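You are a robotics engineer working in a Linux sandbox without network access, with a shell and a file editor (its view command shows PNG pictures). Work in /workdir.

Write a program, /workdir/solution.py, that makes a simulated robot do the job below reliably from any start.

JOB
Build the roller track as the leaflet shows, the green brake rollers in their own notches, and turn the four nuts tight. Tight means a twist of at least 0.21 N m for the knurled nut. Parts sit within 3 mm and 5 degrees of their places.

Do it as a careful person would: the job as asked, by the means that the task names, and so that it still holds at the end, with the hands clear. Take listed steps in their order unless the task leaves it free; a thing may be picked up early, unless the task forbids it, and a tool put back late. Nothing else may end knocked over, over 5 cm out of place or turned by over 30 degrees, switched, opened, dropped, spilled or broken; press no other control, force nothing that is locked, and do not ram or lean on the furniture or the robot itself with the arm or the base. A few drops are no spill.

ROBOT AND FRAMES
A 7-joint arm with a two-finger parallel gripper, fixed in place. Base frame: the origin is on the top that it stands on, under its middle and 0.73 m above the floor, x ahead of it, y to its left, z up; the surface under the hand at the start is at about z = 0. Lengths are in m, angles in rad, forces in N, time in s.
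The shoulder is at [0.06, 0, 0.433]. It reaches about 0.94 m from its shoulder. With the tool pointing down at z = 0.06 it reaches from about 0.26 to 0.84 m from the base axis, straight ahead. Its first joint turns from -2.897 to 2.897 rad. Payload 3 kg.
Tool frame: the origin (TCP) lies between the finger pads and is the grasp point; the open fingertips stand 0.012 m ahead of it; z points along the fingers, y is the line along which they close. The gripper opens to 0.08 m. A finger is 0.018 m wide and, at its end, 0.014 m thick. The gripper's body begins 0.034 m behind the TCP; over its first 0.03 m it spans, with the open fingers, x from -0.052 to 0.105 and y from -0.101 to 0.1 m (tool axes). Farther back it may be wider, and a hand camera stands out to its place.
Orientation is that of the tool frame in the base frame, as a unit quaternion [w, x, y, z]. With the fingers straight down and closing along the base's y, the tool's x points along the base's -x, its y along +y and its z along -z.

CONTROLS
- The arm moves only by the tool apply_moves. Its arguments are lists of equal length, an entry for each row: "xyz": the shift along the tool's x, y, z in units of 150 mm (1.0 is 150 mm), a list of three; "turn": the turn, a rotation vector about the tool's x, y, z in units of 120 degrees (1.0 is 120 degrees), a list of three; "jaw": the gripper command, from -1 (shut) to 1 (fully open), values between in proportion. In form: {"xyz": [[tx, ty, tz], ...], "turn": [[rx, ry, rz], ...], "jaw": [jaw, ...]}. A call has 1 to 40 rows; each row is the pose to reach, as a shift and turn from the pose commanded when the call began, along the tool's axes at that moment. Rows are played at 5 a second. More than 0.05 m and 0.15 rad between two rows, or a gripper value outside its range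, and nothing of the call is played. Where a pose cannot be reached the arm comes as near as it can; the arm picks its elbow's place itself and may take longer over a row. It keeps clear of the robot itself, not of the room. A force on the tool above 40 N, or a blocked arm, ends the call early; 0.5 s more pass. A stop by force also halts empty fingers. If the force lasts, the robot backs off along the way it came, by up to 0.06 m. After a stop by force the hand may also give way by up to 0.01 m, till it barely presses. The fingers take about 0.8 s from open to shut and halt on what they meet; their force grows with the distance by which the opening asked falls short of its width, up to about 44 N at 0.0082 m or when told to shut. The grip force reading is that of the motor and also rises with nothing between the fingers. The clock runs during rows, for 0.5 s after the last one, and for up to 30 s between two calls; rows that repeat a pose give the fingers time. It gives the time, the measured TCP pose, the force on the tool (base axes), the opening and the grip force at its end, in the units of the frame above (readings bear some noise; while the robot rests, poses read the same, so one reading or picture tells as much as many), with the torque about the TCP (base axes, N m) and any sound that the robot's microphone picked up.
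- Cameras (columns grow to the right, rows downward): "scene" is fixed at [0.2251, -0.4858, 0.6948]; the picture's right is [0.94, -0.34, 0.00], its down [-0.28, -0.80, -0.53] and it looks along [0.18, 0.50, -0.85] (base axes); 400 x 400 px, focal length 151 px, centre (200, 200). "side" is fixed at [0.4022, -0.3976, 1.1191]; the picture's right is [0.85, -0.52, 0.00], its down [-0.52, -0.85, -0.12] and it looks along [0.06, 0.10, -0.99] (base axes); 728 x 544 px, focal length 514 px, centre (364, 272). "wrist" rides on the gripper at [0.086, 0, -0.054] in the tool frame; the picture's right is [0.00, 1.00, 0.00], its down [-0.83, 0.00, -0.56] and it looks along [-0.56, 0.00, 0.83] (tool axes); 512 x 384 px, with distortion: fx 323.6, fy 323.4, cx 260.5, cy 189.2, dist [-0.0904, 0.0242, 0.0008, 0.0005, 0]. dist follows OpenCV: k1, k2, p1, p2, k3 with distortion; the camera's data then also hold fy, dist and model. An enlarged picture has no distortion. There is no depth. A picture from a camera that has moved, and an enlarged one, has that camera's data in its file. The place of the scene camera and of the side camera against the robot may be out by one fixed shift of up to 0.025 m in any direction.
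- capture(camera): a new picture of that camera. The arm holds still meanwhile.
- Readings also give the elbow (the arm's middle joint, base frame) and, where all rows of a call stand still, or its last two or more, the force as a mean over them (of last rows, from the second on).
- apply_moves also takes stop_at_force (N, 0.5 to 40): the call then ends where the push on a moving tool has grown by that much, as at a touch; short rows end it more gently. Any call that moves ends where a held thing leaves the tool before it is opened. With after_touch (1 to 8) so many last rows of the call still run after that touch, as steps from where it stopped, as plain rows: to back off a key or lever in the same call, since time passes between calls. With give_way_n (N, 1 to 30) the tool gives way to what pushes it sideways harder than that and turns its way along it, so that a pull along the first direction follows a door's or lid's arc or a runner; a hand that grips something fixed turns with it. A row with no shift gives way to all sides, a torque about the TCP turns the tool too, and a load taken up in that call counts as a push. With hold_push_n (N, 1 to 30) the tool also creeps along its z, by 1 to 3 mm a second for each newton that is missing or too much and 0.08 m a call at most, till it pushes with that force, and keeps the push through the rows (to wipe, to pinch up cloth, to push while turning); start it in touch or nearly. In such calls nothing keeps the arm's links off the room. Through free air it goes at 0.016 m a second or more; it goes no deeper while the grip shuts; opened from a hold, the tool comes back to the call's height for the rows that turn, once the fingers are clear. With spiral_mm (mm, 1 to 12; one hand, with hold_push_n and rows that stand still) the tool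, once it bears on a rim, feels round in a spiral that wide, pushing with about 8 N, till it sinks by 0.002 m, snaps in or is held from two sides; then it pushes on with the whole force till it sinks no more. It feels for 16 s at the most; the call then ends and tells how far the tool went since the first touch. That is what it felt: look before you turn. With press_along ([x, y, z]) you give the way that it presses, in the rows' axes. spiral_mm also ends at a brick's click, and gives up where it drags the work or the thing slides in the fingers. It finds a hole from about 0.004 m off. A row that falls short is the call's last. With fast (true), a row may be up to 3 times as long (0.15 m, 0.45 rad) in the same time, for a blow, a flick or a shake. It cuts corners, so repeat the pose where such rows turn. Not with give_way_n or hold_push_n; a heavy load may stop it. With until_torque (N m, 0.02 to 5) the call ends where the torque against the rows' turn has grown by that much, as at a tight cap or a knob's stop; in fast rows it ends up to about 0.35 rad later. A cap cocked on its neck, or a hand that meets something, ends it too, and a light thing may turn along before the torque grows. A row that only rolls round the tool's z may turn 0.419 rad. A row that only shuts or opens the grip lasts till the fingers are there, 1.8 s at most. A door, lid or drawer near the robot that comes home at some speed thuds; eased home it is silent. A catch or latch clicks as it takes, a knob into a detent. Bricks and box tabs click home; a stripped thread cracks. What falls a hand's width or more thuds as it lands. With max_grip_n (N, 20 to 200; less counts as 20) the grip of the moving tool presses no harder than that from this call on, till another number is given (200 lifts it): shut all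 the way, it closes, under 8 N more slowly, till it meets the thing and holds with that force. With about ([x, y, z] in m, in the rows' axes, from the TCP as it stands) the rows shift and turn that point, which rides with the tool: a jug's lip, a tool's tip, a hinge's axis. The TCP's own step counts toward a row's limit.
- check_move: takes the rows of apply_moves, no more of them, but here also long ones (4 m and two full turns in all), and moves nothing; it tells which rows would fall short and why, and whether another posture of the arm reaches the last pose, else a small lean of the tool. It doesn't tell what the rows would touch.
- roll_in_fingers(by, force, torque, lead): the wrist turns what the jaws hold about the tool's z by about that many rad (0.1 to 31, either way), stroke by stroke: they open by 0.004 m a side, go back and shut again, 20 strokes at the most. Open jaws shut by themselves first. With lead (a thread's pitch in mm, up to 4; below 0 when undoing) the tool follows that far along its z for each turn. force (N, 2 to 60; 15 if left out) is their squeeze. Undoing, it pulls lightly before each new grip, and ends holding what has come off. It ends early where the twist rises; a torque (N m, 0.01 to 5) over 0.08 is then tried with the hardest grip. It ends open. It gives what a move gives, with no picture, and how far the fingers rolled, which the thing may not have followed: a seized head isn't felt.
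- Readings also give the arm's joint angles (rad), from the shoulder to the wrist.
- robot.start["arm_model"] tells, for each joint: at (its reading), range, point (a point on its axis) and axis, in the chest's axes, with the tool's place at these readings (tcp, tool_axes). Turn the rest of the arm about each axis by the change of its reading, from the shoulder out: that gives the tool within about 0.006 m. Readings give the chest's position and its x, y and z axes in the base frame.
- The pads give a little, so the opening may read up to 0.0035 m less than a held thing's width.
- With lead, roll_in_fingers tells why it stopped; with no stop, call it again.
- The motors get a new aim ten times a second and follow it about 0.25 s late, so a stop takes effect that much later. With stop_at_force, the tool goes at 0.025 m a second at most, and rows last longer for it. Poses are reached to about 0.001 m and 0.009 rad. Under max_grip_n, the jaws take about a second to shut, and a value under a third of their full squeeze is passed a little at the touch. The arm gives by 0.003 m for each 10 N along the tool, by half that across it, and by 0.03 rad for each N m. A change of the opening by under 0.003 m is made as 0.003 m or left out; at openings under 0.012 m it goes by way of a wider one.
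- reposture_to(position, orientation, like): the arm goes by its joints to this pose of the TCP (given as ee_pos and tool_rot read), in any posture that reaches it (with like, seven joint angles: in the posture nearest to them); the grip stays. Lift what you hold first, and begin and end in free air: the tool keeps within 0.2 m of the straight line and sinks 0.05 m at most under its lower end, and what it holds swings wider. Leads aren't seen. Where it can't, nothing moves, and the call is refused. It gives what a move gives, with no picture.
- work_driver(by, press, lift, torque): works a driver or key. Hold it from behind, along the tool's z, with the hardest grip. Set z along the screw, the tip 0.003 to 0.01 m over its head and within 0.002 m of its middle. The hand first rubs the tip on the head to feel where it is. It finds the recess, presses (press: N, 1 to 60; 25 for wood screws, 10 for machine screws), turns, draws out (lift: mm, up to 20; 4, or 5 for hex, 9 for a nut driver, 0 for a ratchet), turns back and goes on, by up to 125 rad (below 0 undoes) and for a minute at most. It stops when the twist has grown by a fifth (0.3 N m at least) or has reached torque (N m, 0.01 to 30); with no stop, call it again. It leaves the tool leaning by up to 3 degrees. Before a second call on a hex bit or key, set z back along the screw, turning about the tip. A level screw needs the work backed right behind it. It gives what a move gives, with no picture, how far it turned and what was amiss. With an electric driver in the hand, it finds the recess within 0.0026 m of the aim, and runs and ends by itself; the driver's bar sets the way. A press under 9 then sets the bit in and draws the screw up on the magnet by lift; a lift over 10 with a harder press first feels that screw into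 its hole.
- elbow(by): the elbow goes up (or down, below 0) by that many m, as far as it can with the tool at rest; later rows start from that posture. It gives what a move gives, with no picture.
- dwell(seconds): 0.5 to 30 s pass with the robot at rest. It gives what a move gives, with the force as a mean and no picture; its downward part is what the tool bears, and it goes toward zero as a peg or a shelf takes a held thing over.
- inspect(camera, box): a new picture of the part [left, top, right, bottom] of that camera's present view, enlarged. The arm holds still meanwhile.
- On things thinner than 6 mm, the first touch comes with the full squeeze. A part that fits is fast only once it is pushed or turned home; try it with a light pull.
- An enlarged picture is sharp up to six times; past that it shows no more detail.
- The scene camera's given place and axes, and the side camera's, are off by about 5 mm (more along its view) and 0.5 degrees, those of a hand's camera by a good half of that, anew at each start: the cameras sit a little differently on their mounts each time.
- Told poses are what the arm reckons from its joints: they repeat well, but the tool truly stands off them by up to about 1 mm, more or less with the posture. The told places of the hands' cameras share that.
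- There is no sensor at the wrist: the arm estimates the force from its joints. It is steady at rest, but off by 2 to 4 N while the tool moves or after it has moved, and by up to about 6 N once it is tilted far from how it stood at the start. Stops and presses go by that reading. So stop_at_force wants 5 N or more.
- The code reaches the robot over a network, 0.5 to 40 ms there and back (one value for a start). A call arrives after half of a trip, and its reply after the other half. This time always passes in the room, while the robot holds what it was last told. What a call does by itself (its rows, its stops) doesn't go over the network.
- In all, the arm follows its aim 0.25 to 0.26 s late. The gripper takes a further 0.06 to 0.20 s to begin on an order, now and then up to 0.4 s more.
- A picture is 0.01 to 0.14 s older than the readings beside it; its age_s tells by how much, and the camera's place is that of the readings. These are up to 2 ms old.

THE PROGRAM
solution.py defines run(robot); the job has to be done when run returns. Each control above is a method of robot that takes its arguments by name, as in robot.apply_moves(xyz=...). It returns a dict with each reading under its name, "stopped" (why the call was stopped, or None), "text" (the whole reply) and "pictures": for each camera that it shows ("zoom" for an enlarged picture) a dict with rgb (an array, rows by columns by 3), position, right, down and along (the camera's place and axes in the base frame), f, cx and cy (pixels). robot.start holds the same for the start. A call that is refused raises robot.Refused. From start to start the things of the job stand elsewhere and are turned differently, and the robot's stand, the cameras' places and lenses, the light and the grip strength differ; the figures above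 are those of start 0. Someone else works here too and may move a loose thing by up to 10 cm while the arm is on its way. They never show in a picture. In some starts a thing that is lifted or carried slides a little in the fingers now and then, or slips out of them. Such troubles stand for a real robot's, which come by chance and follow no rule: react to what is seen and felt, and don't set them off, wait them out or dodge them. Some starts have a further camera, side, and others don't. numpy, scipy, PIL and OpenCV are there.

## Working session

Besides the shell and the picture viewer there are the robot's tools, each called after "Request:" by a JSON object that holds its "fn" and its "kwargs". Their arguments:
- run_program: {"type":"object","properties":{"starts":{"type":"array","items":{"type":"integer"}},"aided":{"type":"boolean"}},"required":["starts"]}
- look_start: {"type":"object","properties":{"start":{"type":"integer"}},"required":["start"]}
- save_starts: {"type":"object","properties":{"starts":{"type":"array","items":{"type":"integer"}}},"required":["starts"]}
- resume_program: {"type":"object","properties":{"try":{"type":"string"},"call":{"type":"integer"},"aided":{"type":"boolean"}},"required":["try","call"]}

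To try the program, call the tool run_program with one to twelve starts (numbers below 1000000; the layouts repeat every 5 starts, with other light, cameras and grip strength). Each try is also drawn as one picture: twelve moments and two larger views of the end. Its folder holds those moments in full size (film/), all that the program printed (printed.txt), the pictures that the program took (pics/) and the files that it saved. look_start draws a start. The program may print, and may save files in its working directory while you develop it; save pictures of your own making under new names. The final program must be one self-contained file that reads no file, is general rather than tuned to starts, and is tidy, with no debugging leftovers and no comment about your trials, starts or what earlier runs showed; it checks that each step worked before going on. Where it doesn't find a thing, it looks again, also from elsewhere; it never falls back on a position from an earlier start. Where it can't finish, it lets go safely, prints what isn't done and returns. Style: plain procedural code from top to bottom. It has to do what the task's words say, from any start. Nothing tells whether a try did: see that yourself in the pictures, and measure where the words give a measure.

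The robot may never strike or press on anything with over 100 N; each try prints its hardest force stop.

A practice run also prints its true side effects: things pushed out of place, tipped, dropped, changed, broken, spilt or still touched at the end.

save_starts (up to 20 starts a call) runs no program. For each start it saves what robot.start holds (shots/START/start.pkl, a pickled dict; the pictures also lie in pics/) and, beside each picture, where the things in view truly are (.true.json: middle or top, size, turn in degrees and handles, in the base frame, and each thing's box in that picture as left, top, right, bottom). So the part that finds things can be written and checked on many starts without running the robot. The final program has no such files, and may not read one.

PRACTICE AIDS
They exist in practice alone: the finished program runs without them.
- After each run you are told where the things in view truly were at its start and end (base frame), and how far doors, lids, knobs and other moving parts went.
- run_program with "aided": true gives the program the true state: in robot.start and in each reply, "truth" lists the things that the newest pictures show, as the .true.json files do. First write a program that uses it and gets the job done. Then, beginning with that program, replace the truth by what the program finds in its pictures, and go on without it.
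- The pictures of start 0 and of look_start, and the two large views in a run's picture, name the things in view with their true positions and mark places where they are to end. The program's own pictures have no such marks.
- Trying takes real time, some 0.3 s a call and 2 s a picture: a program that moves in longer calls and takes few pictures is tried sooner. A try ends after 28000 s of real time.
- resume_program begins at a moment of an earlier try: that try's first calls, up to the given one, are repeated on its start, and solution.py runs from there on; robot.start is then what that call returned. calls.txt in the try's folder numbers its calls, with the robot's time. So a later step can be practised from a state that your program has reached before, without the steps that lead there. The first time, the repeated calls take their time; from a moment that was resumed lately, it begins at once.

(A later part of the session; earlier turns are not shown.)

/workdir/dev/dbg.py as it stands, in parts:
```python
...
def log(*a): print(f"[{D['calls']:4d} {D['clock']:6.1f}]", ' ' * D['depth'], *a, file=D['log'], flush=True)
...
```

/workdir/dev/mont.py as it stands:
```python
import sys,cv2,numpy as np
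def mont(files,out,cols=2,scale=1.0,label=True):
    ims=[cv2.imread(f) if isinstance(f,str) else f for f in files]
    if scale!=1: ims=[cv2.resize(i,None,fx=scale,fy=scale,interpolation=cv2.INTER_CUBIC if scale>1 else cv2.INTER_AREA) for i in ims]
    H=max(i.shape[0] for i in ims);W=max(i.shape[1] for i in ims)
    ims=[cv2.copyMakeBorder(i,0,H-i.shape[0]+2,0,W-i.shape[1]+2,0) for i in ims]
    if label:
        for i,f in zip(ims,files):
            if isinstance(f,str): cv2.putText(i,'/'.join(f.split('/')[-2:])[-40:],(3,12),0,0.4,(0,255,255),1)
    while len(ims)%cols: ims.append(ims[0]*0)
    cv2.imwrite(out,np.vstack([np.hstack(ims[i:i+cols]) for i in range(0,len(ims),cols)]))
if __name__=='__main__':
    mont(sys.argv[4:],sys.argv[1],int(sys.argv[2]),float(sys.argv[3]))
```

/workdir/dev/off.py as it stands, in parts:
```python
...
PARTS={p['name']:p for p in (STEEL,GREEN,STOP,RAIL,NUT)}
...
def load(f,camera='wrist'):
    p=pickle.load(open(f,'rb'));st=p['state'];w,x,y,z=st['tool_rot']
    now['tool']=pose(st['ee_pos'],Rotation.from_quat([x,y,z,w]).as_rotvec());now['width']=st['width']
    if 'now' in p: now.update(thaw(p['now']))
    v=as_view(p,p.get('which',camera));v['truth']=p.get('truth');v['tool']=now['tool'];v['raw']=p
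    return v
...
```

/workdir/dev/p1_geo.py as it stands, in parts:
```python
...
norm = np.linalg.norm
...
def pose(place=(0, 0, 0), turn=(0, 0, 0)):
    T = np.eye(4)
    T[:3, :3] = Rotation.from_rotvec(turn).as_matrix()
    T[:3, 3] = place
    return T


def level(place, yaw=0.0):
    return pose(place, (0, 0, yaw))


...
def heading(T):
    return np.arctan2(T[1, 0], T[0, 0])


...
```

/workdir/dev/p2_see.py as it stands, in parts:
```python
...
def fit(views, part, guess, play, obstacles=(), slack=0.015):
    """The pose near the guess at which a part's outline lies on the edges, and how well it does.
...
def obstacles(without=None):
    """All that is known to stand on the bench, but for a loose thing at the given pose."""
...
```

```bash
cd /workdir; for s in 13 14 15 16 17 18 19 20; do echo "$s: $(grep -E 'truth held' runs/028_start$s/log.txt | sed -e 's/.*truth held \([a-z]*\).*belief \[\(.*\)\].*/\1(\2)/' -e 's/ //g' | tr '\n' ' ')"; done; grep -h -i -E "sound|heard|left the tool|leaves" runs/028_start*/log.txt | cut -c1-220 | head -20
```

```text
13: steel(0.3,0.1,0.8) steel(-0.0,1.4,-1.6) steel(0.1,0.7,0.3) green(-0.4,0.1,-1.5) steel(0.2,1.4,-0.2) steel(0.2,0.6,0.2) green(0.1,1.5,-3.1) green(-0.5,1.7,-2.7) steel(0.3,0.8,-1.4) end(-0.1,-1.0,1.4) guide(0.4,-0.5,-2.5) guide(1.3,-0.1,-2.6) knurled(0.1,0.2,-0.1) knurled(0.3,0.3,1.3) knurled(0.2,1.0,-0.5) knurled(-0.4,0.0,-0.3) 
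14: steel(0.0,0.4,2.6) steel(-0.5,-1.3,3.8) steel(-0.2,2.2,-0.5) green(-0.1,0.4,-0.6) steel(0.0,2.0,-0.5) steel(-0.2,1.2,0.5) green(-1.0,1.4,-1.5) steel(-0.0,1.6,-0.4) end(-0.2,-0.1,1.3) guide(0.2,0.5,-1.1) guide(0.4,-0.2,-0.7) knurled(0.1,0.7,0.9) knurled(-0.3,0.4,-0.3) knurled(0.2,0.9,-0.7) knurled(-0.7,0.2,0.3) 
15: steel(-0.3,-0.5,3.5) steel(-0.5,-2.0,4.2) steel(0.3,-0.4,1.0) green(-0.0,0.4,-0.5) steel(-0.1,-0.2,-0.3) steel(-0.4,-0.5,-0.2) green(-0.4,-1.7,-1.1) steel(-0.3,0.1,0.3) end(-0.3,-2.8,2.3) guide(-0.4,0.7,-0.9) guide(0.3,0.7,0.5) knurled(0.2,-0.5,-0.8) knurled(-0.3,0.1,-0.6) 
16: steel(0.2,-2.1,2.7) steel(0.4,-2.6,4.8) steel(0.4,0.0,0.8) green(0.5,1.0,-1.6) steel(0.2,0.8,-0.4) steel(-0.0,0.7,-1.0) green(-0.3,0.4,-0.7) steel(0.4,1.5,-0.8) end(-0.3,0.0,0.4) guide(-0.8,0.5,-0.7) guide(0.5,0.5,-1.5) knurled(-0.1,-0.4,0.1) knurled(0.4,-0.7,-0.2) knurled(0.7,0.8,0.2) 
17: steel(-0.0,-2.1,4.1) steel(0.3,-2.5,4.7) steel(-0.2,-0.6,0.5) green(-0.2,0.9,1.2) steel(-0.0,-0.8,0.4) steel(0.5,-0.3,-0.2) green(0.8,-1.9,3.5) steel(-0.3,0.4,-0.5) end(0.5,-0.0,-11.8) guide(0.1,-0.1,-0.5) guide(-1.1,-0.5,-0.2) knurled(0.3,-0.7,0.8) knurled(0.2,0.2,0.2) knurled(0.3,-0.7,0.6) 
18: steel(-0.1,-3.6,5.8) steel(-0.1,-2.4,4.7) steel(0.2,0.6,-0.1) green(-0.2,0.2,0.6) steel(-0.2,-0.3,-0.8) steel(-0.7,-0.1,0.7) green(-0.4,-0.7,0.8) steel(0.2,0.9,-0.4) end(0.5,-0.6,-0.0) guide(0.3,-0.1,-1.4) guide(0.4,-0.7,-1.0) knurled(-0.2,-0.3,-0.0) 
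19: steel(-0.1,0.6,1.2) steel(-0.5,0.8,-0.2) steel(-0.1,0.6,-0.1) green(-0.5,0.0,1.1) steel(0.3,0.2,-0.1) steel(0.2,0.9,0.5) green(-0.6,0.5,-0.3) steel(0.4,1.1,-0.3) end(-0.1,-0.4,0.9) guide(-0.4,-0.4,-1.5) guide(-0.6,0.2,-1.1) knurled(-0.2,-0.2,0.2) 
20: steel(-0.6,0.6,-0.9) steel(-0.4,1.1,-2.2) steel(0.0,0.0,-0.7) green(-0.2,0.8,-0.7) steel(-0.1,-0.1,-0.5) steel(-0.2,0.2,-0.1) green(-0.5,1.0,-2.0) steel(-0.1,0.4,-0.7) end(0.0,-0.6,-0.2) guide(0.7,-0.1,-1.7) guide(0.0,-0.0,-1.8) knurled(-0.3,-0.0,-0.2) 
[ 240  338.4]    . apply 11  [669.6, -292.2, 113.7, -0.3, 0.2, -0.3] w 0.0 F [1.1, -1.1, 0.1] q [-0.7, 0.9, 0.2, 1.6, -0.3, 0.7, -0.3] stopped in row 4: the held thing left the tool; the commanded pose is now the measure
[ 114  167.8]    . apply 2  [168.9, -208.2, 61.5, 89.8, -0.8, 6.6] w 0.0 F [0.0, 1.4, -1.4] q  stopped in row 2: the held thing left the tool; the commanded pose is now the measured one 
[ 212  290.0]    . apply 22  [74.0, -211.7, 62.6, 89.7, -0.5, -0.2] w 0.0 F [-0.2, 3.0, -0.5] q [-2.3, 0.6, 0.4, 2.8, -2.3, 0.3, -1.2] stopped in row 1: the held thing left the tool; the commanded pose is now the measure
[ 299  431.1]    . apply 12  [196.7, -326.5, 105.9, 81.9, 0.1, 0.2] w 0.0 F [0.2, 0.7, 0.6] q [-1.5, 0.4, 0.1, 2.7, -0.9, 0.1, -1.9] stopped in row 8: the held thing left the tool; the commanded pose is now the measured 
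```

```bash
cd /workdir; ls runs/028_start13 | grep -v -E '^(v|s)[0-9]' ; grep -n -E "tighten|install" runs/028_start14/log.txt | tail -20 | cut -c1-120; ./lg 028_start14 545 620 150 | cut -c1-150 | tail -62
```

```text
calls.txt
film
film.png
log.txt
pics
printed.txt
solution.py
412:[ 224  324.4]  install (, rail, [0.0, 81.0, 54.0, 0.0, 0.0, 0.0])
449:[ 244  355.2]  <- install True
450:[ 244  355.2]  install (, rail, [0.0, -81.0, 54.0, 0.0, 0.0, 0.0])
486:[ 263  384.4]  <- install True
487:[ 263  384.4]  install (, nut, [-186.0, -81.0, 77.9, 0.0, 0.0, 0.0])
526:[ 284  412.0]   tighten (, [-186.0, -81.0, 77.9, 0.0, 0.0, 0.0])
580:[ 335  669.2]   <- tighten True
581:[ 335  669.2]  <- install True
582:[ 335  669.2]  install (, nut, [-186.0, 81.0, 77.9, 0.0, 0.0, 0.0])
616:[ 355  693.4]   tighten (, [-186.0, 81.0, 77.9, 0.0, 0.0, 0.0])
678:[ 412  975.6]   <- tighten True
679:[ 412  975.6]  <- install True
680:[ 412  975.6]  install (, nut, [186.0, -81.0, 77.9, 0.0, 0.0, 0.0])
709:[ 427  999.8]   tighten (, [186.0, -81.0, 77.9, 0.0, 0.0, 0.0])
913:[ 580 1605.1]   <- tighten True
914:[ 580 1605.1]  <- install True
915:[ 580 1605.1]  install (, nut, [186.0, 81.0, 77.9, 0.0, 0.0, 0.0])
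969:[ 613 1658.6]   tighten (, [186.0, 81.0, 77.9, 0.0, 0.0, 0.0])
979:[ 620 1667.7]   <- tighten False
980:[ 620 1667.7]  <- install False
[ 582 1610.5] <- detect ([8.1,-171.0,8.7,65.6,0.0,0.0])
[ 582 1610.5] stock (view72,(nut)) nut [8,-171,9,66]
[ 582 1610.5] <- locate ([8.1,-171.0,8.7,65.6,0.0,0.0],view72)
[ 582 1610.5] pick (,nut,[8.1,-171.0,8.7,65.6,0.0,0.0],view72)
[ 585 1610.5] <- choose_grip ([-2.8,-2.8,8.2,45.0,-34.4,180.0],0.035)
[ 586 1617.2] . apply 26 [17.1,-194.3,45.8,-69.6,34.2,0.3] w 0.0799 F [-0.1,0.2,0.4] q [-0.7,0.8,-0.5,2.8,0.8,0.5,-0.9] 
[ 587 1617.2] view 73 wrist
[ 587 1617.2] fit ((view72,view73),nut,[8.1,-171.0,8.7,65.6,0.0,0.0]) -> ([8.0,-170.5,8.3,65.6,0.0,0.0],0.7609)
[ 588 1618.8] . apply 1 [17.1,-194.4,45.8,-69.5,34.0,0.3] w 0.0346 F [0.1,0.3,0.4]
[ 589 1619.5] . apply 1 [14.7,-190.1,41.3,-69.8,34.4,-0.1] w 0.0346 F [-0.1,-0.2,0.7]
[ 590 1621.7] . apply 8 s9 [9.2,-173.2,16.6,-69.4,34.5,-0.3] w 0.0346 F [-0.2,-0.4,-0.2] q [-0.8,0.8,-0.4,2.7,0.9,0.4,-1.0] 
[ 591 1622.6] . apply 1 [9.2,-173.3,16.6,-69.4,34.5,-0.3] w 0.0257 F [0.3,-0.9,1.6]
[ 592 1623.5] . apply 2 [13.8,-184.0,45.7,-69.2,34.5,-0.2] w 0.0257 F [0.3,-0.1,-0.6]
[ 592 1623.5] <- pick True
[ 592 1623.5] set_down (,[19.7,-419.5,8.7,-69.2,0.0,0.0])
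[ 593 1626.5] . apply 12 [20.0,-423.0,45.7,-69.2,34.3,0.2] w 0.0257 F [0.0,-1.4,0.9] q [-0.8,1.0,-0.7,2.1,0.6,1.0,-0.7] 
[ 594 1627.3] . apply 1 [20.6,-422.1,36.9,-69.1,34.4,0.2] w 0.0257 F [-0.1,-1.2,1.3]
[ 595 1630.5] . apply 12 s9 [20.2,-422.9,17.3,-69.1,34.4,0.2] w 0.0257 F [0.8,-1.3,1.2] q [-0.8,1.0,-0.7,2.1,0.6,0.9,-0.7] stopped in row 12: TOUCH
[ 596 1631.5] . apply 1 [20.1,-422.9,17.2,-69.1,34.4,0.2] w 0.0367 F [0.3,-1.0,0.7]
[ 597 1632.6] . apply 3 [26.1,-438.1,42.2,-69.1,34.4,0.2] w 0.0367 F [-0.4,-0.5,0.0]
[ 598 1634.0] . apply 1 [26.2,-438.2,42.1,-69.1,34.4,0.2] w 0.0794 F [-0.2,-0.4,0.0]
[ 598 1634.0] <- set_down [19.7,-419.5,8.7,-69.2,0.0,0.0]
[ 598 1634.0] locate (,nut,[19.7,-419.5,8.7,-69.2,0.0,0.0])
[ 599 1639.7] . apply 26 [-19.4,-392.4,134.6,89.8,-0.2,0.3] w 0.0794 F [-0.3,0.9,1.9] q [-1.7,0.3,-0.0,2.7,0.0,0.2,-3.4] 
[ 600 1639.7] view 74 wrist
[ 600 1639.7] <- detect ([19.2,-420.4,8.7,15.4,0.0,0.0])
[ 600 1639.7] stock (view74,(nut)) nut [19,-420,9,15]
[ 600 1639.7] <- locate ([19.2,-420.4,8.7,15.4,0.0,0.0],view74)
[ 600 1639.7] pick (,nut,[19.2,-420.4,8.7,15.4,0.0,0.0],view74)
[ 601 1639.7] <- choose_grip ([0.0,0.0,7.0,-135.0,0.0,-180.0],0.04)
[ 602 1642.2] . apply 7 [19.0,-421.2,50.4,60.3,-0.2,-0.1] w 0.0794 F [-0.3,0.7,1.1] q [-1.6,0.6,0.0,2.5,0.3,0.0,-2.9] 
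[ 603 1642.2] view 75 wrist
[ 603 1642.2] fit ((view74,view75),nut,[19.2,-420.4,8.7,15.4,0.0,0.0]) -> ([19.3,-420.3,8.0,15.4,0.0,0.0],0.8683)
[ 604 1643.5] . apply 1 [19.0,-421.1,50.6,60.3,-0.1,-0.2] w 0.0394 F [-0.4,0.6,1.0]
[ 605 1644.2] . apply 1 [19.5,-420.4,45.6,60.3,-0.1,-0.2] w 0.0394 F [-0.2,0.8,1.4]
[ 606 1646.4] . apply 8 s9 [19.3,-419.4,14.2,60.3,-0.1,-0.2] w 0.0394 F [-0.6,0.7,1.9] q [-1.6,0.7,0.0,2.5,0.2,-0.1,-2.9] 
[ 607 1647.3] . apply 1 [19.3,-419.4,14.2,60.3,-0.1,-0.2] w 0.0265 F [-0.6,0.6,1.9]
[ 608 1648.3] . apply 2 [18.7,-419.7,46.8,60.4,-0.1,-0.2] w 0.0265 F [0.1,0.8,1.1]
[ 608 1648.3] <- pick True
[ 608 1648.3] insert (,[186.0,81.0,77.9,0.0,0.0,0.0])
[ 609 1653.7] . apply 24 [662.7,-125.4,102.9,89.9,-0.1,0.2] w 0.0265 F [-0.1,0.5,0.2] q [-0.1,0.7,-0.1,1.9,0.2,0.5,-1.9] 
[ 610 1653.7] truth held knurled nut minus belief [-0.7,0.2,0.3] yaw -61.0 tilt 1
[ 610 1653.7] view 76 wrist
[ 610 1653.7] fit ((view76),nut,[662.7,-126.2,96.7,89.9,0.1,0.2]) -> ([663.1,-125.9,96.8,89.9,-0.7,0.2],1)
[ 610 1653.7] <- see_held True
[ 610 1653.7] fit ((view76),frame,[475.5,-205.8,0.0,-0.1,0.0,0.0]) -> ([475.7,-205.7,0.0,-0.1,0.0,0.0],0.8535)
[ 611 1654.8] . apply 1 [661.7,-124.9,93.5,89.8,0.5,-0.0] w 0.0265 F [-0.1,0.0,1.4]
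[ 612 1655.5] . apply 1 [660.8,-124.5,93.8,89.9,0.5,-0.0] w 0.0265 F [-0.1,0.2,1.7]
[ 613 1658.6] . apply 14 s9 [661.5,-124.4,83.9,89.9,0.6,-0.0] w 0.0257 F [-0.6,0.8,1.8] q [-0.1,0.8,-0.1,1.9,0.2,0.5,-1.9] stopped in row 12: TOUCH
[ 613 1658.6] <- insert True
[ 613 1658.6] tighten (,[186.0,81.0,77.9,0.0,0.0,0.0])
[ 614 1659.5] . apply 1 [661.5,-124.4,83.8,89.9,0.6,-0.0] w 0.0375 F [-1.4,0.5,1.8]
[ 615 1661.5] . apply 7 [652.6,-115.8,83.2,140.2,-1.4,0.8] w 0.0378 F [-26.4,21.6,11.5] q [-0.2,0.8,0.0,1.9,-0.1,0.5,-2.6] 
[ 616 1663.6] . roll_ 0 {'by': 1.8,'force': 20,'torque': 0.25,'lead': 1.0} [642.7,-110.8,85.0,139.8,-1.1,0.6] w 0.0 F [-3.7,1.0,1.9] q the grip shut o
[ 617 1664.5] . apply 1 [644.3,-109.5,82.2,141.0,-1.2,0.8] w 0.0 F [-0.2,0.5,1.9] q stopped in row 1: the force on the tool passed its limit at 43 N (
[ 617 1664.5] final_twist ()
[ 618 1665.2] . apply 1 [644.2,-109.5,82.3,140.8,-1.3,0.7] w 0.0 F [0.2,0.6,1.9]
[ 618 1665.2] <- final_twist None
[ 619 1666.2] . apply 2 [643.5,-109.6,107.2,140.9,-1.2,0.7] w 0.0 F [-0.4,0.7,0.9]
[ 620 1667.7] . apply 1 [643.7,-109.6,107.1,140.9,-1.2,0.7] w 0.0797 F [-0.5,0.8,1.1]
[ 620 1667.7] <- tighten False
[ 620 1667.7] <- install False
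```

```bash
cd /workdir; ./lg 028_start19 262 345 200 | grep -v -E "apply 1[0-9] \[2|final_twist \(\)" | sed -e 's/{.by.*} //' -e 's/q \[.*\] *$//' | cut -c1-150 | tail -48; grep -h "roll_" runs/028_start1[3-9]/log.txt | sed -e 's/.* q  *//' -e 's/[0-9.]* *$//' | cut -c1-130 | sort | uniq -c
```

```text
[ 274 385.1] . apply 1 [289.0,-285.2,83.8,90.0,1.2,0.2] w 0.0374 F [0.5,-0.6,0.3]
[ 275 387.0] . apply 7 [290.2,-286.3,84.1,141.4,0.1,-0.3] w 0.0374 F [1.8,-0.3,-1.4] 
[ 276 394.7] . roll_ 0 [288.3,-286.7,83.7,37.9,-0.1,-0.1] w 0.0407 F [1.0,-0.3,-0.2] q 1.798
[ 278 406.1] . roll_ 0 [288.7,-286.6,83.2,38.1,-0.3,0.1] w 0.0428 F [1.8,-1.1,0.8] q 1.798
[ 280 417.1] . roll_ 0 [288.8,-286.3,82.8,38.4,0.1,0.1] w 0.0428 F [0.6,0.3,-0.9] q 1.798
[ 282 428.8] . roll_ 0 [288.1,-286.9,82.5,37.9,0.1,0.0] w 0.0428 F [0.3,1.0,-0.5] q 1.798
[ 284 440.0] . roll_ 0 [288.1,-286.9,83.0,38.1,-0.3,0.0] w 0.0422 F [0.9,1.5,-0.5] q 1.798
[ 286 451.1] . roll_ 0 [288.7,-286.5,81.6,38.4,0.3,-0.1] w 0.0426 F [1.4,0.4,0.8] q 1.798
[ 288 462.4] . roll_ 0 [288.6,-286.4,82.0,38.1,0.0,-0.1] w 0.0407 F [1.5,0.2,-0.1] q 1.798
[ 290 474.2] . roll_ 0 [288.4,-287.0,82.3,38.3,-0.2,-0.1] w 0.0428 F [-0.2,0.6,-1.4] q 1.798
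[ 292 486.1] . roll_ 0 [289.4,-286.0,81.5,38.0,-0.0,0.1] w 0.0428 F [1.0,1.6,-0.3] q 1.798
[ 294 497.9] . roll_ 0 [289.1,-286.3,80.9,38.3,0.1,0.0] w 0.0428 F [0.9,0.9,0.5] q 1.798
[ 296 509.8] . roll_ 0 [288.9,-286.2,80.3,38.3,-0.1,-0.0] w 0.0428 F [0.3,-1.0,-1.2] q 1.798
[ 298 521.1] . roll_ 0 [288.8,-286.4,82.0,38.1,0.3,-0.0] w 0.0428 F [1.4,-0.1,-0.1] q 1.798
[ 300 532.4] . roll_ 0 [289.3,-285.9,79.4,38.3,-0.1,-0.1] w 0.0428 F [0.9,-0.2,0.3] q 1.798
[ 302 543.7] . roll_ 0 [288.6,-286.4,80.8,37.9,-0.1,0.2] w 0.0428 F [2.3,0.3,-0.5] q 1.798
[ 304 555.6] . roll_ 0 [289.7,-285.2,79.9,38.5,-0.1,-0.0] w 0.0428 F [1.3,0.3,-0.6] q 1.798
[ 306 566.9] . roll_ 0 [288.9,-286.3,78.7,37.9,0.0,0.0] w 0.0428 F [-0.1,-0.3,-1.2] q 1.798
[ 308 578.7] . roll_ 0 [289.0,-286.1,78.8,38.3,-0.0,-0.0] w 0.0428 F [1.1,0.4,0.2] q 1.798
[ 310 590.2] . roll_ 0 [288.6,-286.5,79.5,37.9,0.0,0.0] w 0.0428 F [0.9,-0.6,-1.1] q 1.798
[ 312 601.6] . roll_ 0 [289.0,-286.1,77.8,38.5,0.1,0.0] w 0.0428 F [1.3,0.8,0.2] q 1.798
[ 314 613.3] . roll_ 0 [288.4,-286.6,78.4,38.0,0.0,0.0] w 0.0428 F [0.8,0.1,0.3] q 1.798
[ 316 624.6] . roll_ 0 [288.4,-286.5,77.9,38.2,-0.1,-0.1] w 0.0428 F [1.3,0.0,0.1] q 1.798
[ 318 636.3] . roll_ 0 [288.6,-286.6,77.5,38.0,0.1,0.0] w 0.0428 F [1.2,0.5,-0.5] q 1.798
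[ 320 647.6] . roll_ 0 [288.7,-286.4,77.7,38.4,-0.1,-0.0] w 0.0428 F [0.8,-0.5,0.5] q 1.798
[ 322 666.1] . roll_ 0 [289.2,-285.9,78.1,63.9,-0.1,-0.1] w 0.0428 F [0.3,-1.2,0.0] q the twist at the wrist rose to the torque asked for 1.117
[ 324 669.8] . apply 1 [289.3,-286.2,78.0,141.5,0.0,-0.0] w 0.027 F [0.2,-1.5,2.5]
[ 326 674.6] . apply 1 [289.3,-286.4,78.3,115.4,0.1,-0.1] w 0.038 F [-0.2,-0.8,0.6]
[ 326 674.6] <- final_twist -0.18
[ 327 675.9] . apply 4 [289.7,-285.6,77.9,141.4,-0.4,0.2] w 0.038 F [0.5,0.0,-0.8]
[ 328 691.8] . roll_ 0 [289.3,-286.7,77.5,105.4,-0.1,0.1] w 0.0424 F [0.7,-0.2,-0.6] q the twist at the wrist rose to the torque asked for 1.03
[ 329 693.3] . apply 5 [289.2,-285.9,77.9,141.1,-0.1,0.1] w 0.0384 F [1.7,0.2,-0.4] 
[ 330 694.4] . apply 1 [289.0,-286.2,78.1,141.1,-0.1,0.1] w 0.027 F [0.1,-1.1,0.3]
[ 332 699.3] . apply 1 [289.2,-286.6,78.2,115.2,-0.1,0.1] w 0.0382 F [1.3,-1.4,0.2]
[ 332 699.3] <- final_twist -0.31
[ 333 700.6] . apply 4 [289.8,-285.6,78.1,141.6,0.0,0.1] w 0.0382 F [1.3,0.9,0.2]
[ 334 716.9] . roll_ 0 [289.0,-286.4,78.0,107.1,0.4,-0.0] w 0.0429 F [-0.7,-0.3,-0.8] q the twist at the wrist rose to the torque asked for 0.942
[ 335 718.5] . apply 5 [289.9,-286.2,78.1,141.3,-0.2,-0.2] w 0.038 F [1.2,0.3,-0.5] 
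[ 336 719.5] . apply 1 [289.7,-286.5,78.0,141.4,-0.3,-0.0] w 0.027 F [-0.9,-1.1,1.2]
[ 338 724.3] . apply 1 [289.0,-286.4,78.2,115.0,-0.3,0.0] w 0.0382 F [0.8,-0.5,-1.1]
[ 338 724.3] <- final_twist -0.08
[ 339 725.6] . apply 4 [290.3,-285.4,77.8,142.1,0.3,0.0] w 0.0382 F [1.2,0.6,-0.2]
[ 340 741.7] . roll_ 0 [289.1,-286.5,77.7,106.3,0.3,0.0] w 0.042 F [0.8,-0.4,-0.1] q the twist at the wrist rose to the torque asked for 1.047
[ 341 743.2] . apply 5 [289.9,-286.3,77.7,141.5,0.1,-0.1] w 0.038 F [-0.1,-0.7,-0.2] 
[ 342 744.2] . apply 1 [289.7,-286.6,77.7,141.5,0.1,-0.0] w 0.027 F [-1.2,-0.4,1.4]
[ 344 748.6] . apply 1 [289.2,-286.8,78.1,115.3,0.2,-0.1] w 0.0384 F [0.9,-0.7,0.0]
[ 344 748.6] <- final_twist -0.19
[ 345 749.9] . apply 4 [290.5,-285.5,77.6,141.7,-0.3,-0.1] w 0.0384 F [1.6,-1.4,-0.2]
    291 
      4 the grip shut on nothing 
    167 the twist at the wrist rose to the torque asked for 
```

```bash
cd /workdir; python3 - <<'E'
import json,glob
for s in range(5):
    t=json.load(open(glob.glob(f'shots/{s}/pics/*side.true.json')[0])) if glob.glob(f'shots/{s}/pics/*side.true.json') else json.load(open(glob.glob(f'shots/{s}/pics/*scene.true.json')[0]))
    t=t if isinstance(t,list) else t.get('things',t)
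    for o in t:
        if 'leaf' in o['name'] or 'frame' in o['name'] or (s==0 and 'roller' not in o['name']): print(s,{k:v for k,v in o.items() if k!='box'})
E
```

```text
0 {'name': 'end stop', 'centre': [-0.045, -0.25, 0.038], 'size': [0.008, 0.163, 0.066], 'yaw': 0.0, 'tilt': 0, 'foot_top_z': [0.005, 0.071]}
0 {'name': 'guide rail', 'centre': [0.331, -0.405, 0.009], 'size': [0.4, 0.02, 0.018], 'yaw': 6.0, 'tilt': 0, 'foot_top_z': [0.0, 0.018]}
0 {'name': 'guide rail', 'centre': [0.637, -0.343, 0.009], 'size': [0.4, 0.02, 0.018], 'yaw': -1.0, 'tilt': 0, 'foot_top_z': [0.0, 0.018]}
0 {'name': 'knurled nut', 'centre': [-0.02, -0.379, 0.009], 'size': [0.028, 0.028, 0.017], 'yaw': -91.0, 'tilt': 0, 'foot_top_z': [0.0, 0.017]}
0 {'name': 'knurled nut', 'centre': [0.08, -0.354, 0.009], 'size': [0.028, 0.028, 0.017], 'yaw': -57.0, 'tilt': 0, 'foot_top_z': [0.0, 0.017]}
0 {'name': 'knurled nut', 'centre': [0.024, -0.289, 0.009], 'size': [0.028, 0.028, 0.017], 'yaw': -117.0, 'tilt': 0, 'foot_top_z': [0.0, 0.017]}
0 {'name': 'knurled nut', 'centre': [0.006, -0.226, 0.009], 'size': [0.028, 0.028, 0.017], 'yaw': -89.0, 'tilt': 0, 'foot_top_z': [0.0, 0.017]}
0 {'name': 'track leaflet', 'centre': [0.439, 0.022, 0.133], 'size': [0.42, 0.193, 0.265], 'yaw': -1.0, 'tilt': 0, 'foot_top_z': [0.0, 0.265]}
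1 {'name': 'track leaflet', 'centre': [0.419, 0.027, 0.133], 'size': [0.42, 0.193, 0.265], 'yaw': -5.0, 'tilt': 0, 'foot_top_z': [0.0, 0.265]}
2 {'name': 'track leaflet', 'centre': [0.572, 0.057, 0.133], 'size': [0.42, 0.193, 0.265], 'yaw': -5.0, 'tilt': 0, 'foot_top_z': [0.0, 0.265]}
3 {'name': 'track leaflet', 'centre': [0.399, 0.074, 0.133], 'size': [0.42, 0.193, 0.265], 'yaw': 8.0, 'tilt': 0, 'foot_top_z': [0.0, 0.265]}
4 {'name': 'track leaflet', 'centre': [0.53, 0.041, 0.133], 'size': [0.42, 0.193, 0.265], 'yaw': -9.0, 'tilt': 0, 'foot_top_z': [0.0, 0.265]}
```

```bash
cd /workdir; python3 - <<'E'
import re,glob
for d in sorted(glob.glob('runs/028_start*')):
    cur=None
    for l in open(d+'/log.txt'):
        if re.search(r'\] +tighten',l): cur='';tot=0;first=None;name=l.split('[')[-1][:14];tw=[]
        elif cur is not None and '. roll_' in l:
            r=float(l.split()[-1]); tot+=r
            f='rose' in l
            if f and first is None: first=tot
            cur+='T' if f else ('x' if 'nothing' in l else '.')
        elif cur is not None and '<- final_twist' in l: tw.append(l.split()[-1])
        elif '<- tighten' in l: print(d[-2:],name,cur,first and round(first,1),' '.join(tw[:10]),l.split()[-1]);cur=None
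    if cur: print(d[-2:],name,cur,first and round(first,1),' '.join(tw[:10]),'cut')
E
```

```text
13 -186.0, -81.0, .....................T.T.T. 38.1 0.03 0.07 -0.06 0.19 0.32 True
13 -186.0, 81.0,  .....................TTTT...T. 38.1 -0.04 -0.18 -0.14 0.01 0.08 0.25 0.24 0.07 0.33 True
13 186.0, -81.0,  TTTTTTTTTTTTTTTTTTTTTTTTT 1.1 -0.16 -0.06 0.03 0.06 -0.01 -0.09 0.11 -0.04 0.03 -0.06 True
13 186.0, 81.0, 7 xxx None 0.18 0.18 None False
14 -186.0, -81.0, .....................T 38.0 0.28 True
14 -186.0, 81.0,  .....................TT 38.0 0.06 0.4 True
14 186.0, -81.0,  TTTTTTTTTTTTTTTTTTTTTTTTT 1.1 0.06 -0.03 0.01 0.02 0 0.04 0.01 0.01 0.02 0 True
14 186.0, 81.0, 7 x None None False
15 -186.0, -81.0, .....................TTTTTTT....T 38.1 -0.11 -0.06 0.05 0 -0.11 0.16 -0.07 0.08 0.07 0.24 True
15 -186.0, 81.0,  .....................T.T...TTTTTTTT. 38.9 -0.25 -0.08 0.06 0.09 -0.03 0.07 0.12 -0.08 0.18 0.25 False
16 -186.0, -81.0, ......................T 39.6 0.44 True
16 -186.0, 81.0,  ......................T 39.6 0.38 True
16 186.0, -81.0,  TTTTTTTTTTTTTTTTTTTTTTTTTTTT.TTTTTTT 1.1 0.08 0.04 0.05 0.01 0 0.06 0.01 0.03 -0.08 0.03 False
17 -186.0, -81.0, .....................TT.. 38.5 0.21 0.13 0.37 True
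17 -186.0, 81.0,  .....................T 38.1 0.34 True
17 186.0, -81.0,  TTTTTTTTTTTTTTTTTTTTTTTTTTTTTTTT.TTT 1.1 -0.05 0.01 -0.06 0.06 0.02 0.02 -0.01 0.05 0.03 0.13 False
18 -186.0, -81.0, ......................T..TT.T.T.T..T 39.9 -0.29 -0.18 -0.27 -0.13 -0.13 -0.15 -0.16 -0.09 -0.11 -0.06 False
19 -186.0, -81.0, .......................TTTTTT....... 42.5 -0.18 -0.31 -0.08 -0.19 -0.06 -0.09 -0.06 -0.19 -0.04 -0.09 False
20 -186.0, -81.0, .....................TTT.TTT....T.T. 38.1 0.24 -0.16 -0.06 -0.21 -0.09 -0.16 -0.05 -0.02 -0.2 0.06 False
```

```bash
cd /workdir; python3 - <<'E'
import pickle,glob,json,numpy as np
for d in sorted(glob.glob('runs/028_start*')):
    s=int(d[-2:])%5
    t0=json.load(open(glob.glob(f'shots/{s}/pics/*scene.true.json')[0])); t0=t0 if isinstance(t0,list) else t0['things']
    known=[(o['name'],np.array(o['centre'])) for o in t0]
    out=[]
    for f in sorted(glob.glob(d+'/v*.pkl')):
        p=pickle.load(open(f,'rb'))
        for o in p['truth'] or []:
            c=np.array(o['centre'])
            if not any(n==o['name'] and np.linalg.norm(c-k)<.004 for n,k in known):
                known.append((o['name'],c))
                seated=(.28<c[0]<.67 and -.29<c[1]<-.12 and c[2]>.03)
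                if not seated and c[2]<.08: out.append(f"v{f[-7:-4]} {o['name'][:7]} {(c*1e3).round().astype(int).tolist()} y{o['yaw']:.0f} t{o['tilt']}")
    print(d[-2:],'; '.join(out))
E
```

```text
Traceback (most recent call last):
  File "<stdin>", line 14, in <module>
KeyError: 'yaw'
```

```bash
cd /workdir; python3 - <<'E'
import re,glob
for d in sorted(glob.glob('runs/028_start*')):
    out=[];fl=False
    for l in open(d+'/log.txt'):
        m=re.search(r'^\[ *(\d+).*?\[([^\]]*)\] w .* q \[([^\]]*)\]',l)
        if m:
            q=[float(v) for v in m.group(3).split(',')]
            f=abs(q[4])>1.3
            if f!=fl: out.append(f"{m.group(1)}{'+' if f else '-'}({','.join(str(int(float(v))) for v in m.group(2).split(',')[:4])})")
            fl=f
    print(d[-2:],' '.join(out))
E
```

```text
11 99+(177,-209,64,89) 106-(483,-205,113,89) 118+(135,-207,61,90) 125-(526,-205,109,89) 172+(75,-209,65,90) 174-(126,-299,151,89) 177+(75,-209,66,90) 179-(127,-299,153,89) 182+(75,-207,64,90) 184-(126,-299,151,90) 187+(75,-208,65,89)
12 
13 200+(74,-207,64,89) 202-(126,-298,152,89) 205+(74,-206,65,89) 212-(608,-205,111,90) 495+(23,-208,49,62) 503-(660,-285,105,90)
14 187+(74,-209,66,90) 189-(126,-299,151,90) 192+(73,-209,65,90) 199-(609,-204,111,90)
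15 193+(74,-208,64,90) 200-(609,-201,111,90)
16 73+(213,-210,65,90) 81-(399,-203,111,90) 119+(176,-208,63,90) 128-(483,-205,111,89) 139+(135,-208,63,89) 147-(526,-206,112,89) 196+(75,-209,64,90) 198-(125,-298,152,89) 201+(74,-208,65,89) 208-(608,-206,110,89)
17 204+(74,-206,65,90) 214-(123,-299,152,89) 217+(74,-208,65,89) 225-(608,-206,113,90)
18 85+(218,-209,65,90) 92-(399,-206,111,89) 122+(172,-208,65,90) 129-(483,-203,112,89) 140+(135,-206,61,90) 147-(525,-203,111,89) 213+(75,-207,65,89) 220-(607,-203,111,90)
19 177+(75,-209,65,89) 187-(609,-207,110,90)
20 118+(175,-203,61,90) 125-(484,-203,110,90) 138+(134,-205,62,90) 147-(525,-204,111,89) 195+(75,-208,66,89) 203-(608,-206,112,90)
```

```bash
cd /workdir; python3 - <<'E'
import pickle,glob,json,numpy as np
for d in sorted(glob.glob('runs/028_start*')):
    s=int(d[-2:])%5
    t0=json.load(open(glob.glob(f'shots/{s}/pics/*scene.true.json')[0])); t0=t0 if isinstance(t0,list) else t0['things']
    known=[(o['name'],np.array(o['centre'])) for o in t0]
    out=[]
    for f in sorted(glob.glob(d+'/v*.pkl')):
        p=pickle.load(open(f,'rb'))
        for o in p['truth'] or []:
            c=np.array(o['centre'])
            if not any(n==o['name'] and np.linalg.norm(c-k)<.004 for n,k in known):
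                known.append((o['name'],c))
                seated=(.28<c[0]<.67 and -.29<c[1]<-.12 and c[2]>.03)
                if not seated and c[2]<.08 and 'yaw' in o: out.append(f"v{f[-7:-4]} {o['name'][:7]} {(c*1e3).round().astype(int).tolist()} y{o['yaw']:.0f} t{o.get('tilt')}")
    print(d[-2:],'; '.join(out))
E
cat > dev/o9.py <<'E'
from off import *
import re
def cases(pat='028_start*',kinds=None):
    for d in sorted(glob.glob('/workdir/runs/'+pat)):
        for l in open(d+'/log.txt'):
            m=re.search(r'fit \(\(view(\d+), view(\d+)\), ([a-z ]+), \[([^\]]*)\]',l)
            if m and (kinds is None or m.group(3) in kinds):
                g=np.array([float(v) for v in m.group(4).split(',')])
                T=pose(g[:3]/1e3,Rotation.from_euler('ZYX',np.radians(g[3:])).as_rotvec())
                vs=[load(f'{d}/v{int(m.group(k)):03d}.pkl') for k in (1,2)]
                tr=min(vs[1]['truth']+vs[0]['truth'],key=lambda t:norm(np.array(t['centre'])-T[:3,3]))
                yield d[-2:],int(m.group(2)),PARTS[m.group(3)],T,vs,np.array(tr['centre'])
if __name__=='__main__':
  for d,n,part,T,vs,c in cases(kinds=['steel roller']):
    if c[0]>.1 and c[0]<.7: continue
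    e=lambda U:((U[:3,3]-c)*1e3).round(1)
    A,a=fit(vs,part,T,part['play'],obstacles(T),.006)
    S=level((*T[:2,3],part['rest']),heading(T))
    B,b=fit(vs,part,S,(.02,.02,0,0,0,.2),obstacles(T),.006)
    C,cc=fit(vs[:1],part,S,(.02,.02,0,0,0,.2),obstacles(T),.006)
    Dd,dd=fit(vs[1:],part,S,(.02,.02,0,0,0,.2),obstacles(T),.006)
    print(d,n,int(c[0]*1e3),e(T),e(A),round(a,2),e(B)[:2],round(b,2),e(C)[:2],round(cc,2),e(Dd)[:2],round(dd,2))
E
cd dev; python3 o9.py | sed -e 's/  */ /g' -e 's/\[ /[/g'
```

```text
11 
12 
13 v076 knurled [25, -418, 9] y-52 t0
14 v074 knurled [19, -420, 9] y-91 t0
15 v053 guide r [643, -340, 9] y3 t0
16 
17 
18 v077 knurled [144, -348, 9] y-81 t0
19 
20 
11 13 737 [0.3 0. 0.5] [0.7 -0. 0.7] 0.63 [0.7 -0.1] 0.64 [0.1 -0.2] 0.71 [0.7 -0.1] 0.65
11 17 783 [0. 0.2 0.4] [0.4 0.4 0.8] 0.71 [0.4 0.4] 0.64 [-0. 0.3] 0.74 [0.5 0.4] 0.64
11 41 75 [0.3 -0.7 0.5] [-0.4 -2.9 1.3] 0.45 [-0.7 -2. ] 0.45 [0.1 -1.3] 0.84 [-0.9 -2.1] 0.64
11 43 75 [0.6 -1.1 0.8] [-0.6 -3.6 2.6] 0.29 [-0.8 -2. ] 0.51 [0.3 -1.3] 0.87 [-1. -2.] 0.62
11 45 75 [0.4 -0.5 0.2] [-0.4 -3.2 2.3] 0.38 [-0.7 -1.8] 0.47 [0.3 -1. ] 0.85 [-0.8 -1.8] 0.67
11 47 75 [0.6 -0.6 0.7] [-0.5 -3.8 3. ] 0.32 [-0.7 -1.9] 0.43 [0.4 -1.1] 0.84 [-0.8 -2. ] 0.64
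12 14 783 [0.3 0.5 -0.6] [-1. 3.8 -6.5] 0.8 [0.4 -0.5] 0.79 [0.5 -0.3] 0.78 [0.4 -0.5] 0.79
12 18 737 [0.8 0.1 -1.2] [0.5 2. -3.1] 0.68 [0.9 -0.1] 0.41 [0.5 -0.6] 0.77 [0.6 1.2] 0.45
12 44 75 [0. -1. 0.4] [-0.6 -3. 3.1] 0.35 [-0.7 -1.7] 0.52 [-0.1 -1.3] 0.79 [-0.8 -2. ] 0.55
12 46 75 [0.3 -1.1 1. ] [-0.2 -3.1 3.9] 0.31 [-0.6 -1.4] 0.44 [-0.1 -1.2] 0.79 [-0.6 -1.8] 0.49
12 48 75 [0.1 -1.2 0.8] [-0.9 -2.1 0.2] 0.51 [-0.9 -2.1] 0.54 [-0.1 -1.7] 0.87 [-1. -2.1] 0.62
12 50 75 [0.2 -0.8 0.7] [-0.6 -3.7 4.2] 0.37 [-0.9 -1.7] 0.48 [-0. -1.3] 0.85 [-1. -1.9] 0.53
13 14 783 [0.5 -0.9 0.6] [0.4 -0.6 -0.5] 0.76 [0.4 -1. ] 0.8 [0.4 -0.8] 0.79 [0.4 -1.1] 0.81
13 18 736 [0.8 -0.2 -0.9] [1.6 -0.5 1. ] 0.79 [1.5 -0.5] 0.75 [1.3 -0.5] 0.72 [1.5 -0.6] 0.76
13 43 75 [0.4 -1.1 1. ] [-0.6 -2.9 1.9] 0.41 [0.1 -1.5] 0.86 [0.1 -1.6] 0.83 [-0.9 -2. ] 0.67
13 45 75 [0.3 -1.1 1.3] [-0.7 -2.8 1.7] 0.49 [-0. -1.5] 0.8 [-0. -1.3] 0.79 [-1. -2.] 0.66
13 47 75 [-0.5 1.4 0. ] [-0.1 -2.7 3.3] 0.45 [-0.7 -1.1] 0.6 [-0.5 -1.4] 0.85 [-0.7 -1. ] 0.6
13 49 75 [0. 1.4 0.5] [0.4 -0.9 0.9] 0.86 [0.3 -0.9] 0.81 [-0.1 -1.5] 0.83 [0.4 -0.8] 0.84
14 14 783 [0.3 1.1 -1. ] [0.5 0.6 -2.2] 0.83 [0.8 -0.3] 0.79 [0.4 -0.9] 0.98 [0.8 1.1] 0.78
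14 18 737 [0.5 -1.3 0.2] [0.2 1.2 -3.3] 0.55 [0.6 -0.5] 0.59 [0.5 -1.2] 0.69 [0.6 0.7] 0.84
14 44 75 [0. -1.4 0.9] [-0.8 -3. 4.1] 0.42 [-1. -1.6] 0.5 [-0.2 -1.5] 0.9 [-1.2 -1.7] 0.6
14 46 75 [0.1 -1. 0.6] [-0.3 -1.7 0.3] 0.86 [-0.3 -1.4] 0.88 [-0.1 -1.5] 0.91 [-0.3 -1.1] 0.85
15 14 783 [0.2 0.5 -0.6] [0.1 0. -2.9] 0.47 [0.4 -0.5] 0.69 [0.4 -0.3] 0.72 [0.5 -0.7] 0.64
15 18 737 [0.5 -1. 2. ] [-0. 2.1 -3.3] 0.6 [0.6 -0.2] 0.58 [0. -0.4] 0.9 [-0.3 -0.5] 0.4
15 42 75 [-0.1 -0.5 0.2] [-0.9 0.2 -1.1] 0.68 [-0.9 -0.1] 0.7 [-0.2 -0.6] 0.91 [-1.9 -0.5] 0.52
15 44 75 [-0.2 -0.4 0.2] [-1.3 -0.6 0.1] 0.49 [-1.3 -0.5] 0.43 [-0.2 -0.7] 0.9 [-1.5 -0.7] 0.65
16 13 783 [-0.4 -0.5 -1. ] [-0.1 1.1 -3.3] 0.71 [0.4 -1. ] 0.67 [-0.1 -1.2] 0.87 [0.5 -0.9] 0.75
16 17 737 [0.3 -2.6 1.4] [-0.1 -0.8 -4. ] 0.42 [0.4 -1.7] 0.51 [-0.1 -2.2] 0.9 [0.5 -1.1] 0.62
16 19 737 [-0.2 -1.8 0.7] [-0.3 0.5 -3.6] 0.46 [0.1 -1.1] 0.64 [-0.4 -1.7] 0.93 [0.1 -1. ] 0.66
16 21 737 [0. -1.4 0.2] [-0.3 2.7 -5.1] 0.61 [0.2 -1. ] 0.68 [-0.3 -1.6] 0.87 [0.2 -0.9] 0.64
16 47 75 [0.2 -0.4 0.7] [-0.5 -1.6 1.2] 0.48 [-0.5 -0.4] 0.47 [0. -0.6] 0.93 [-0.6 -1.4] 0.47
16 49 75 [0. -0.5 0.7] [0.3 -0.8 0.9] 0.74 [0.3 -0.6] 0.67 [-0.2 -0.7] 0.88 [0.3 -0.6] 0.68
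17 15 783 [-0.6 2.1 -1.3] [-0.7 3.6 -4.1] 0.7 [-0.3 0.7] 0.81 [-0.4 1.1] 0.84 [-0.3 0.7] 0.82
17 19 737 [-0.2 0.4 0.2] [-1.1 3.8 -5.2] 0.59 [-0.6 0.2] 0.67 [-0.5 0.1] 0.67 [-0.6 0.3] 0.68
17 49 75 [-0.4 2.6 0.3] [-1.2 1.4 -1.6] 0.82 [-1.2 -0.2] 0.82 [-0.6 -0.2] 0.91 [-1.2 -0.2] 0.97
17 51 75 [-0.5 -0.6 1.2] [-1. -0.6 0. ] 0.75 [-1. -0.6] 0.8 [-0.8 0.2] 0.87 [-1. -0.7] 0.91
18 24 783 [0.2 -0.1 -0.4] [-0.7 3.5 -5.8] 0.62 [0.1 -0.2] 0.74 [0.2 -0.4] 0.74 [0. -0.2] 0.71
18 28 737 [-0.1 -0.8 1. ] [-0.7 3.6 -5.4] 0.49 [0. -0.3] 0.7 [-0.4 -0.6] 0.81 [0.1 -0.2] 0.71
18 59 75 [0.2 0. 0.9] [-0.5 -0.9 0.4] 0.56 [-0.5 -0.6] 0.53 [-0. -0.7] 0.78 [-0.7 -0.7] 0.57
19 15 783 [0.3 -0.9 -0.1] [0.4 -0.2 -0.7] 0.74 [0.4 -0.8] 0.77 [0.3 -0.8] 0.79 [0.4 -0.8] 0.78
19 19 737 [0.7 -0.7 0.1] [0.4 -0.8 -0.1] 0.82 [0.5 -1. ] 0.83 [0.6 -0.9] 0.79 [0.4 -1. ] 0.85
19 43 75 [0.3 -0.8 0.6] [0.2 -0.7 0.1] 0.8 [0.2 -1. ] 0.73 [0. -1.7] 0.86 [0.2 -0.9] 0.75
20 14 737 [0. -1.3 0.8] [0.6 -0.8 1. ] 0.66 [0.7 -0.7] 0.65 [-0.2 -1.2] 0.77 [0.7 -0.6] 0.64
20 18 783 [0.1 -0.7 0.2] [0.7 -1.5 2.1] 0.79 [1. -1.] 0.69 [0.1 -0.8] 0.77 [1. -0.9] 0.75
20 50 75 [0.2 0.2 0.8] [0.1 -0.4 0.5] 0.79 [0.1 -0.4] 0.74 [0. -0.3] 0.89 [-1.1 -0.6] 0.56
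```

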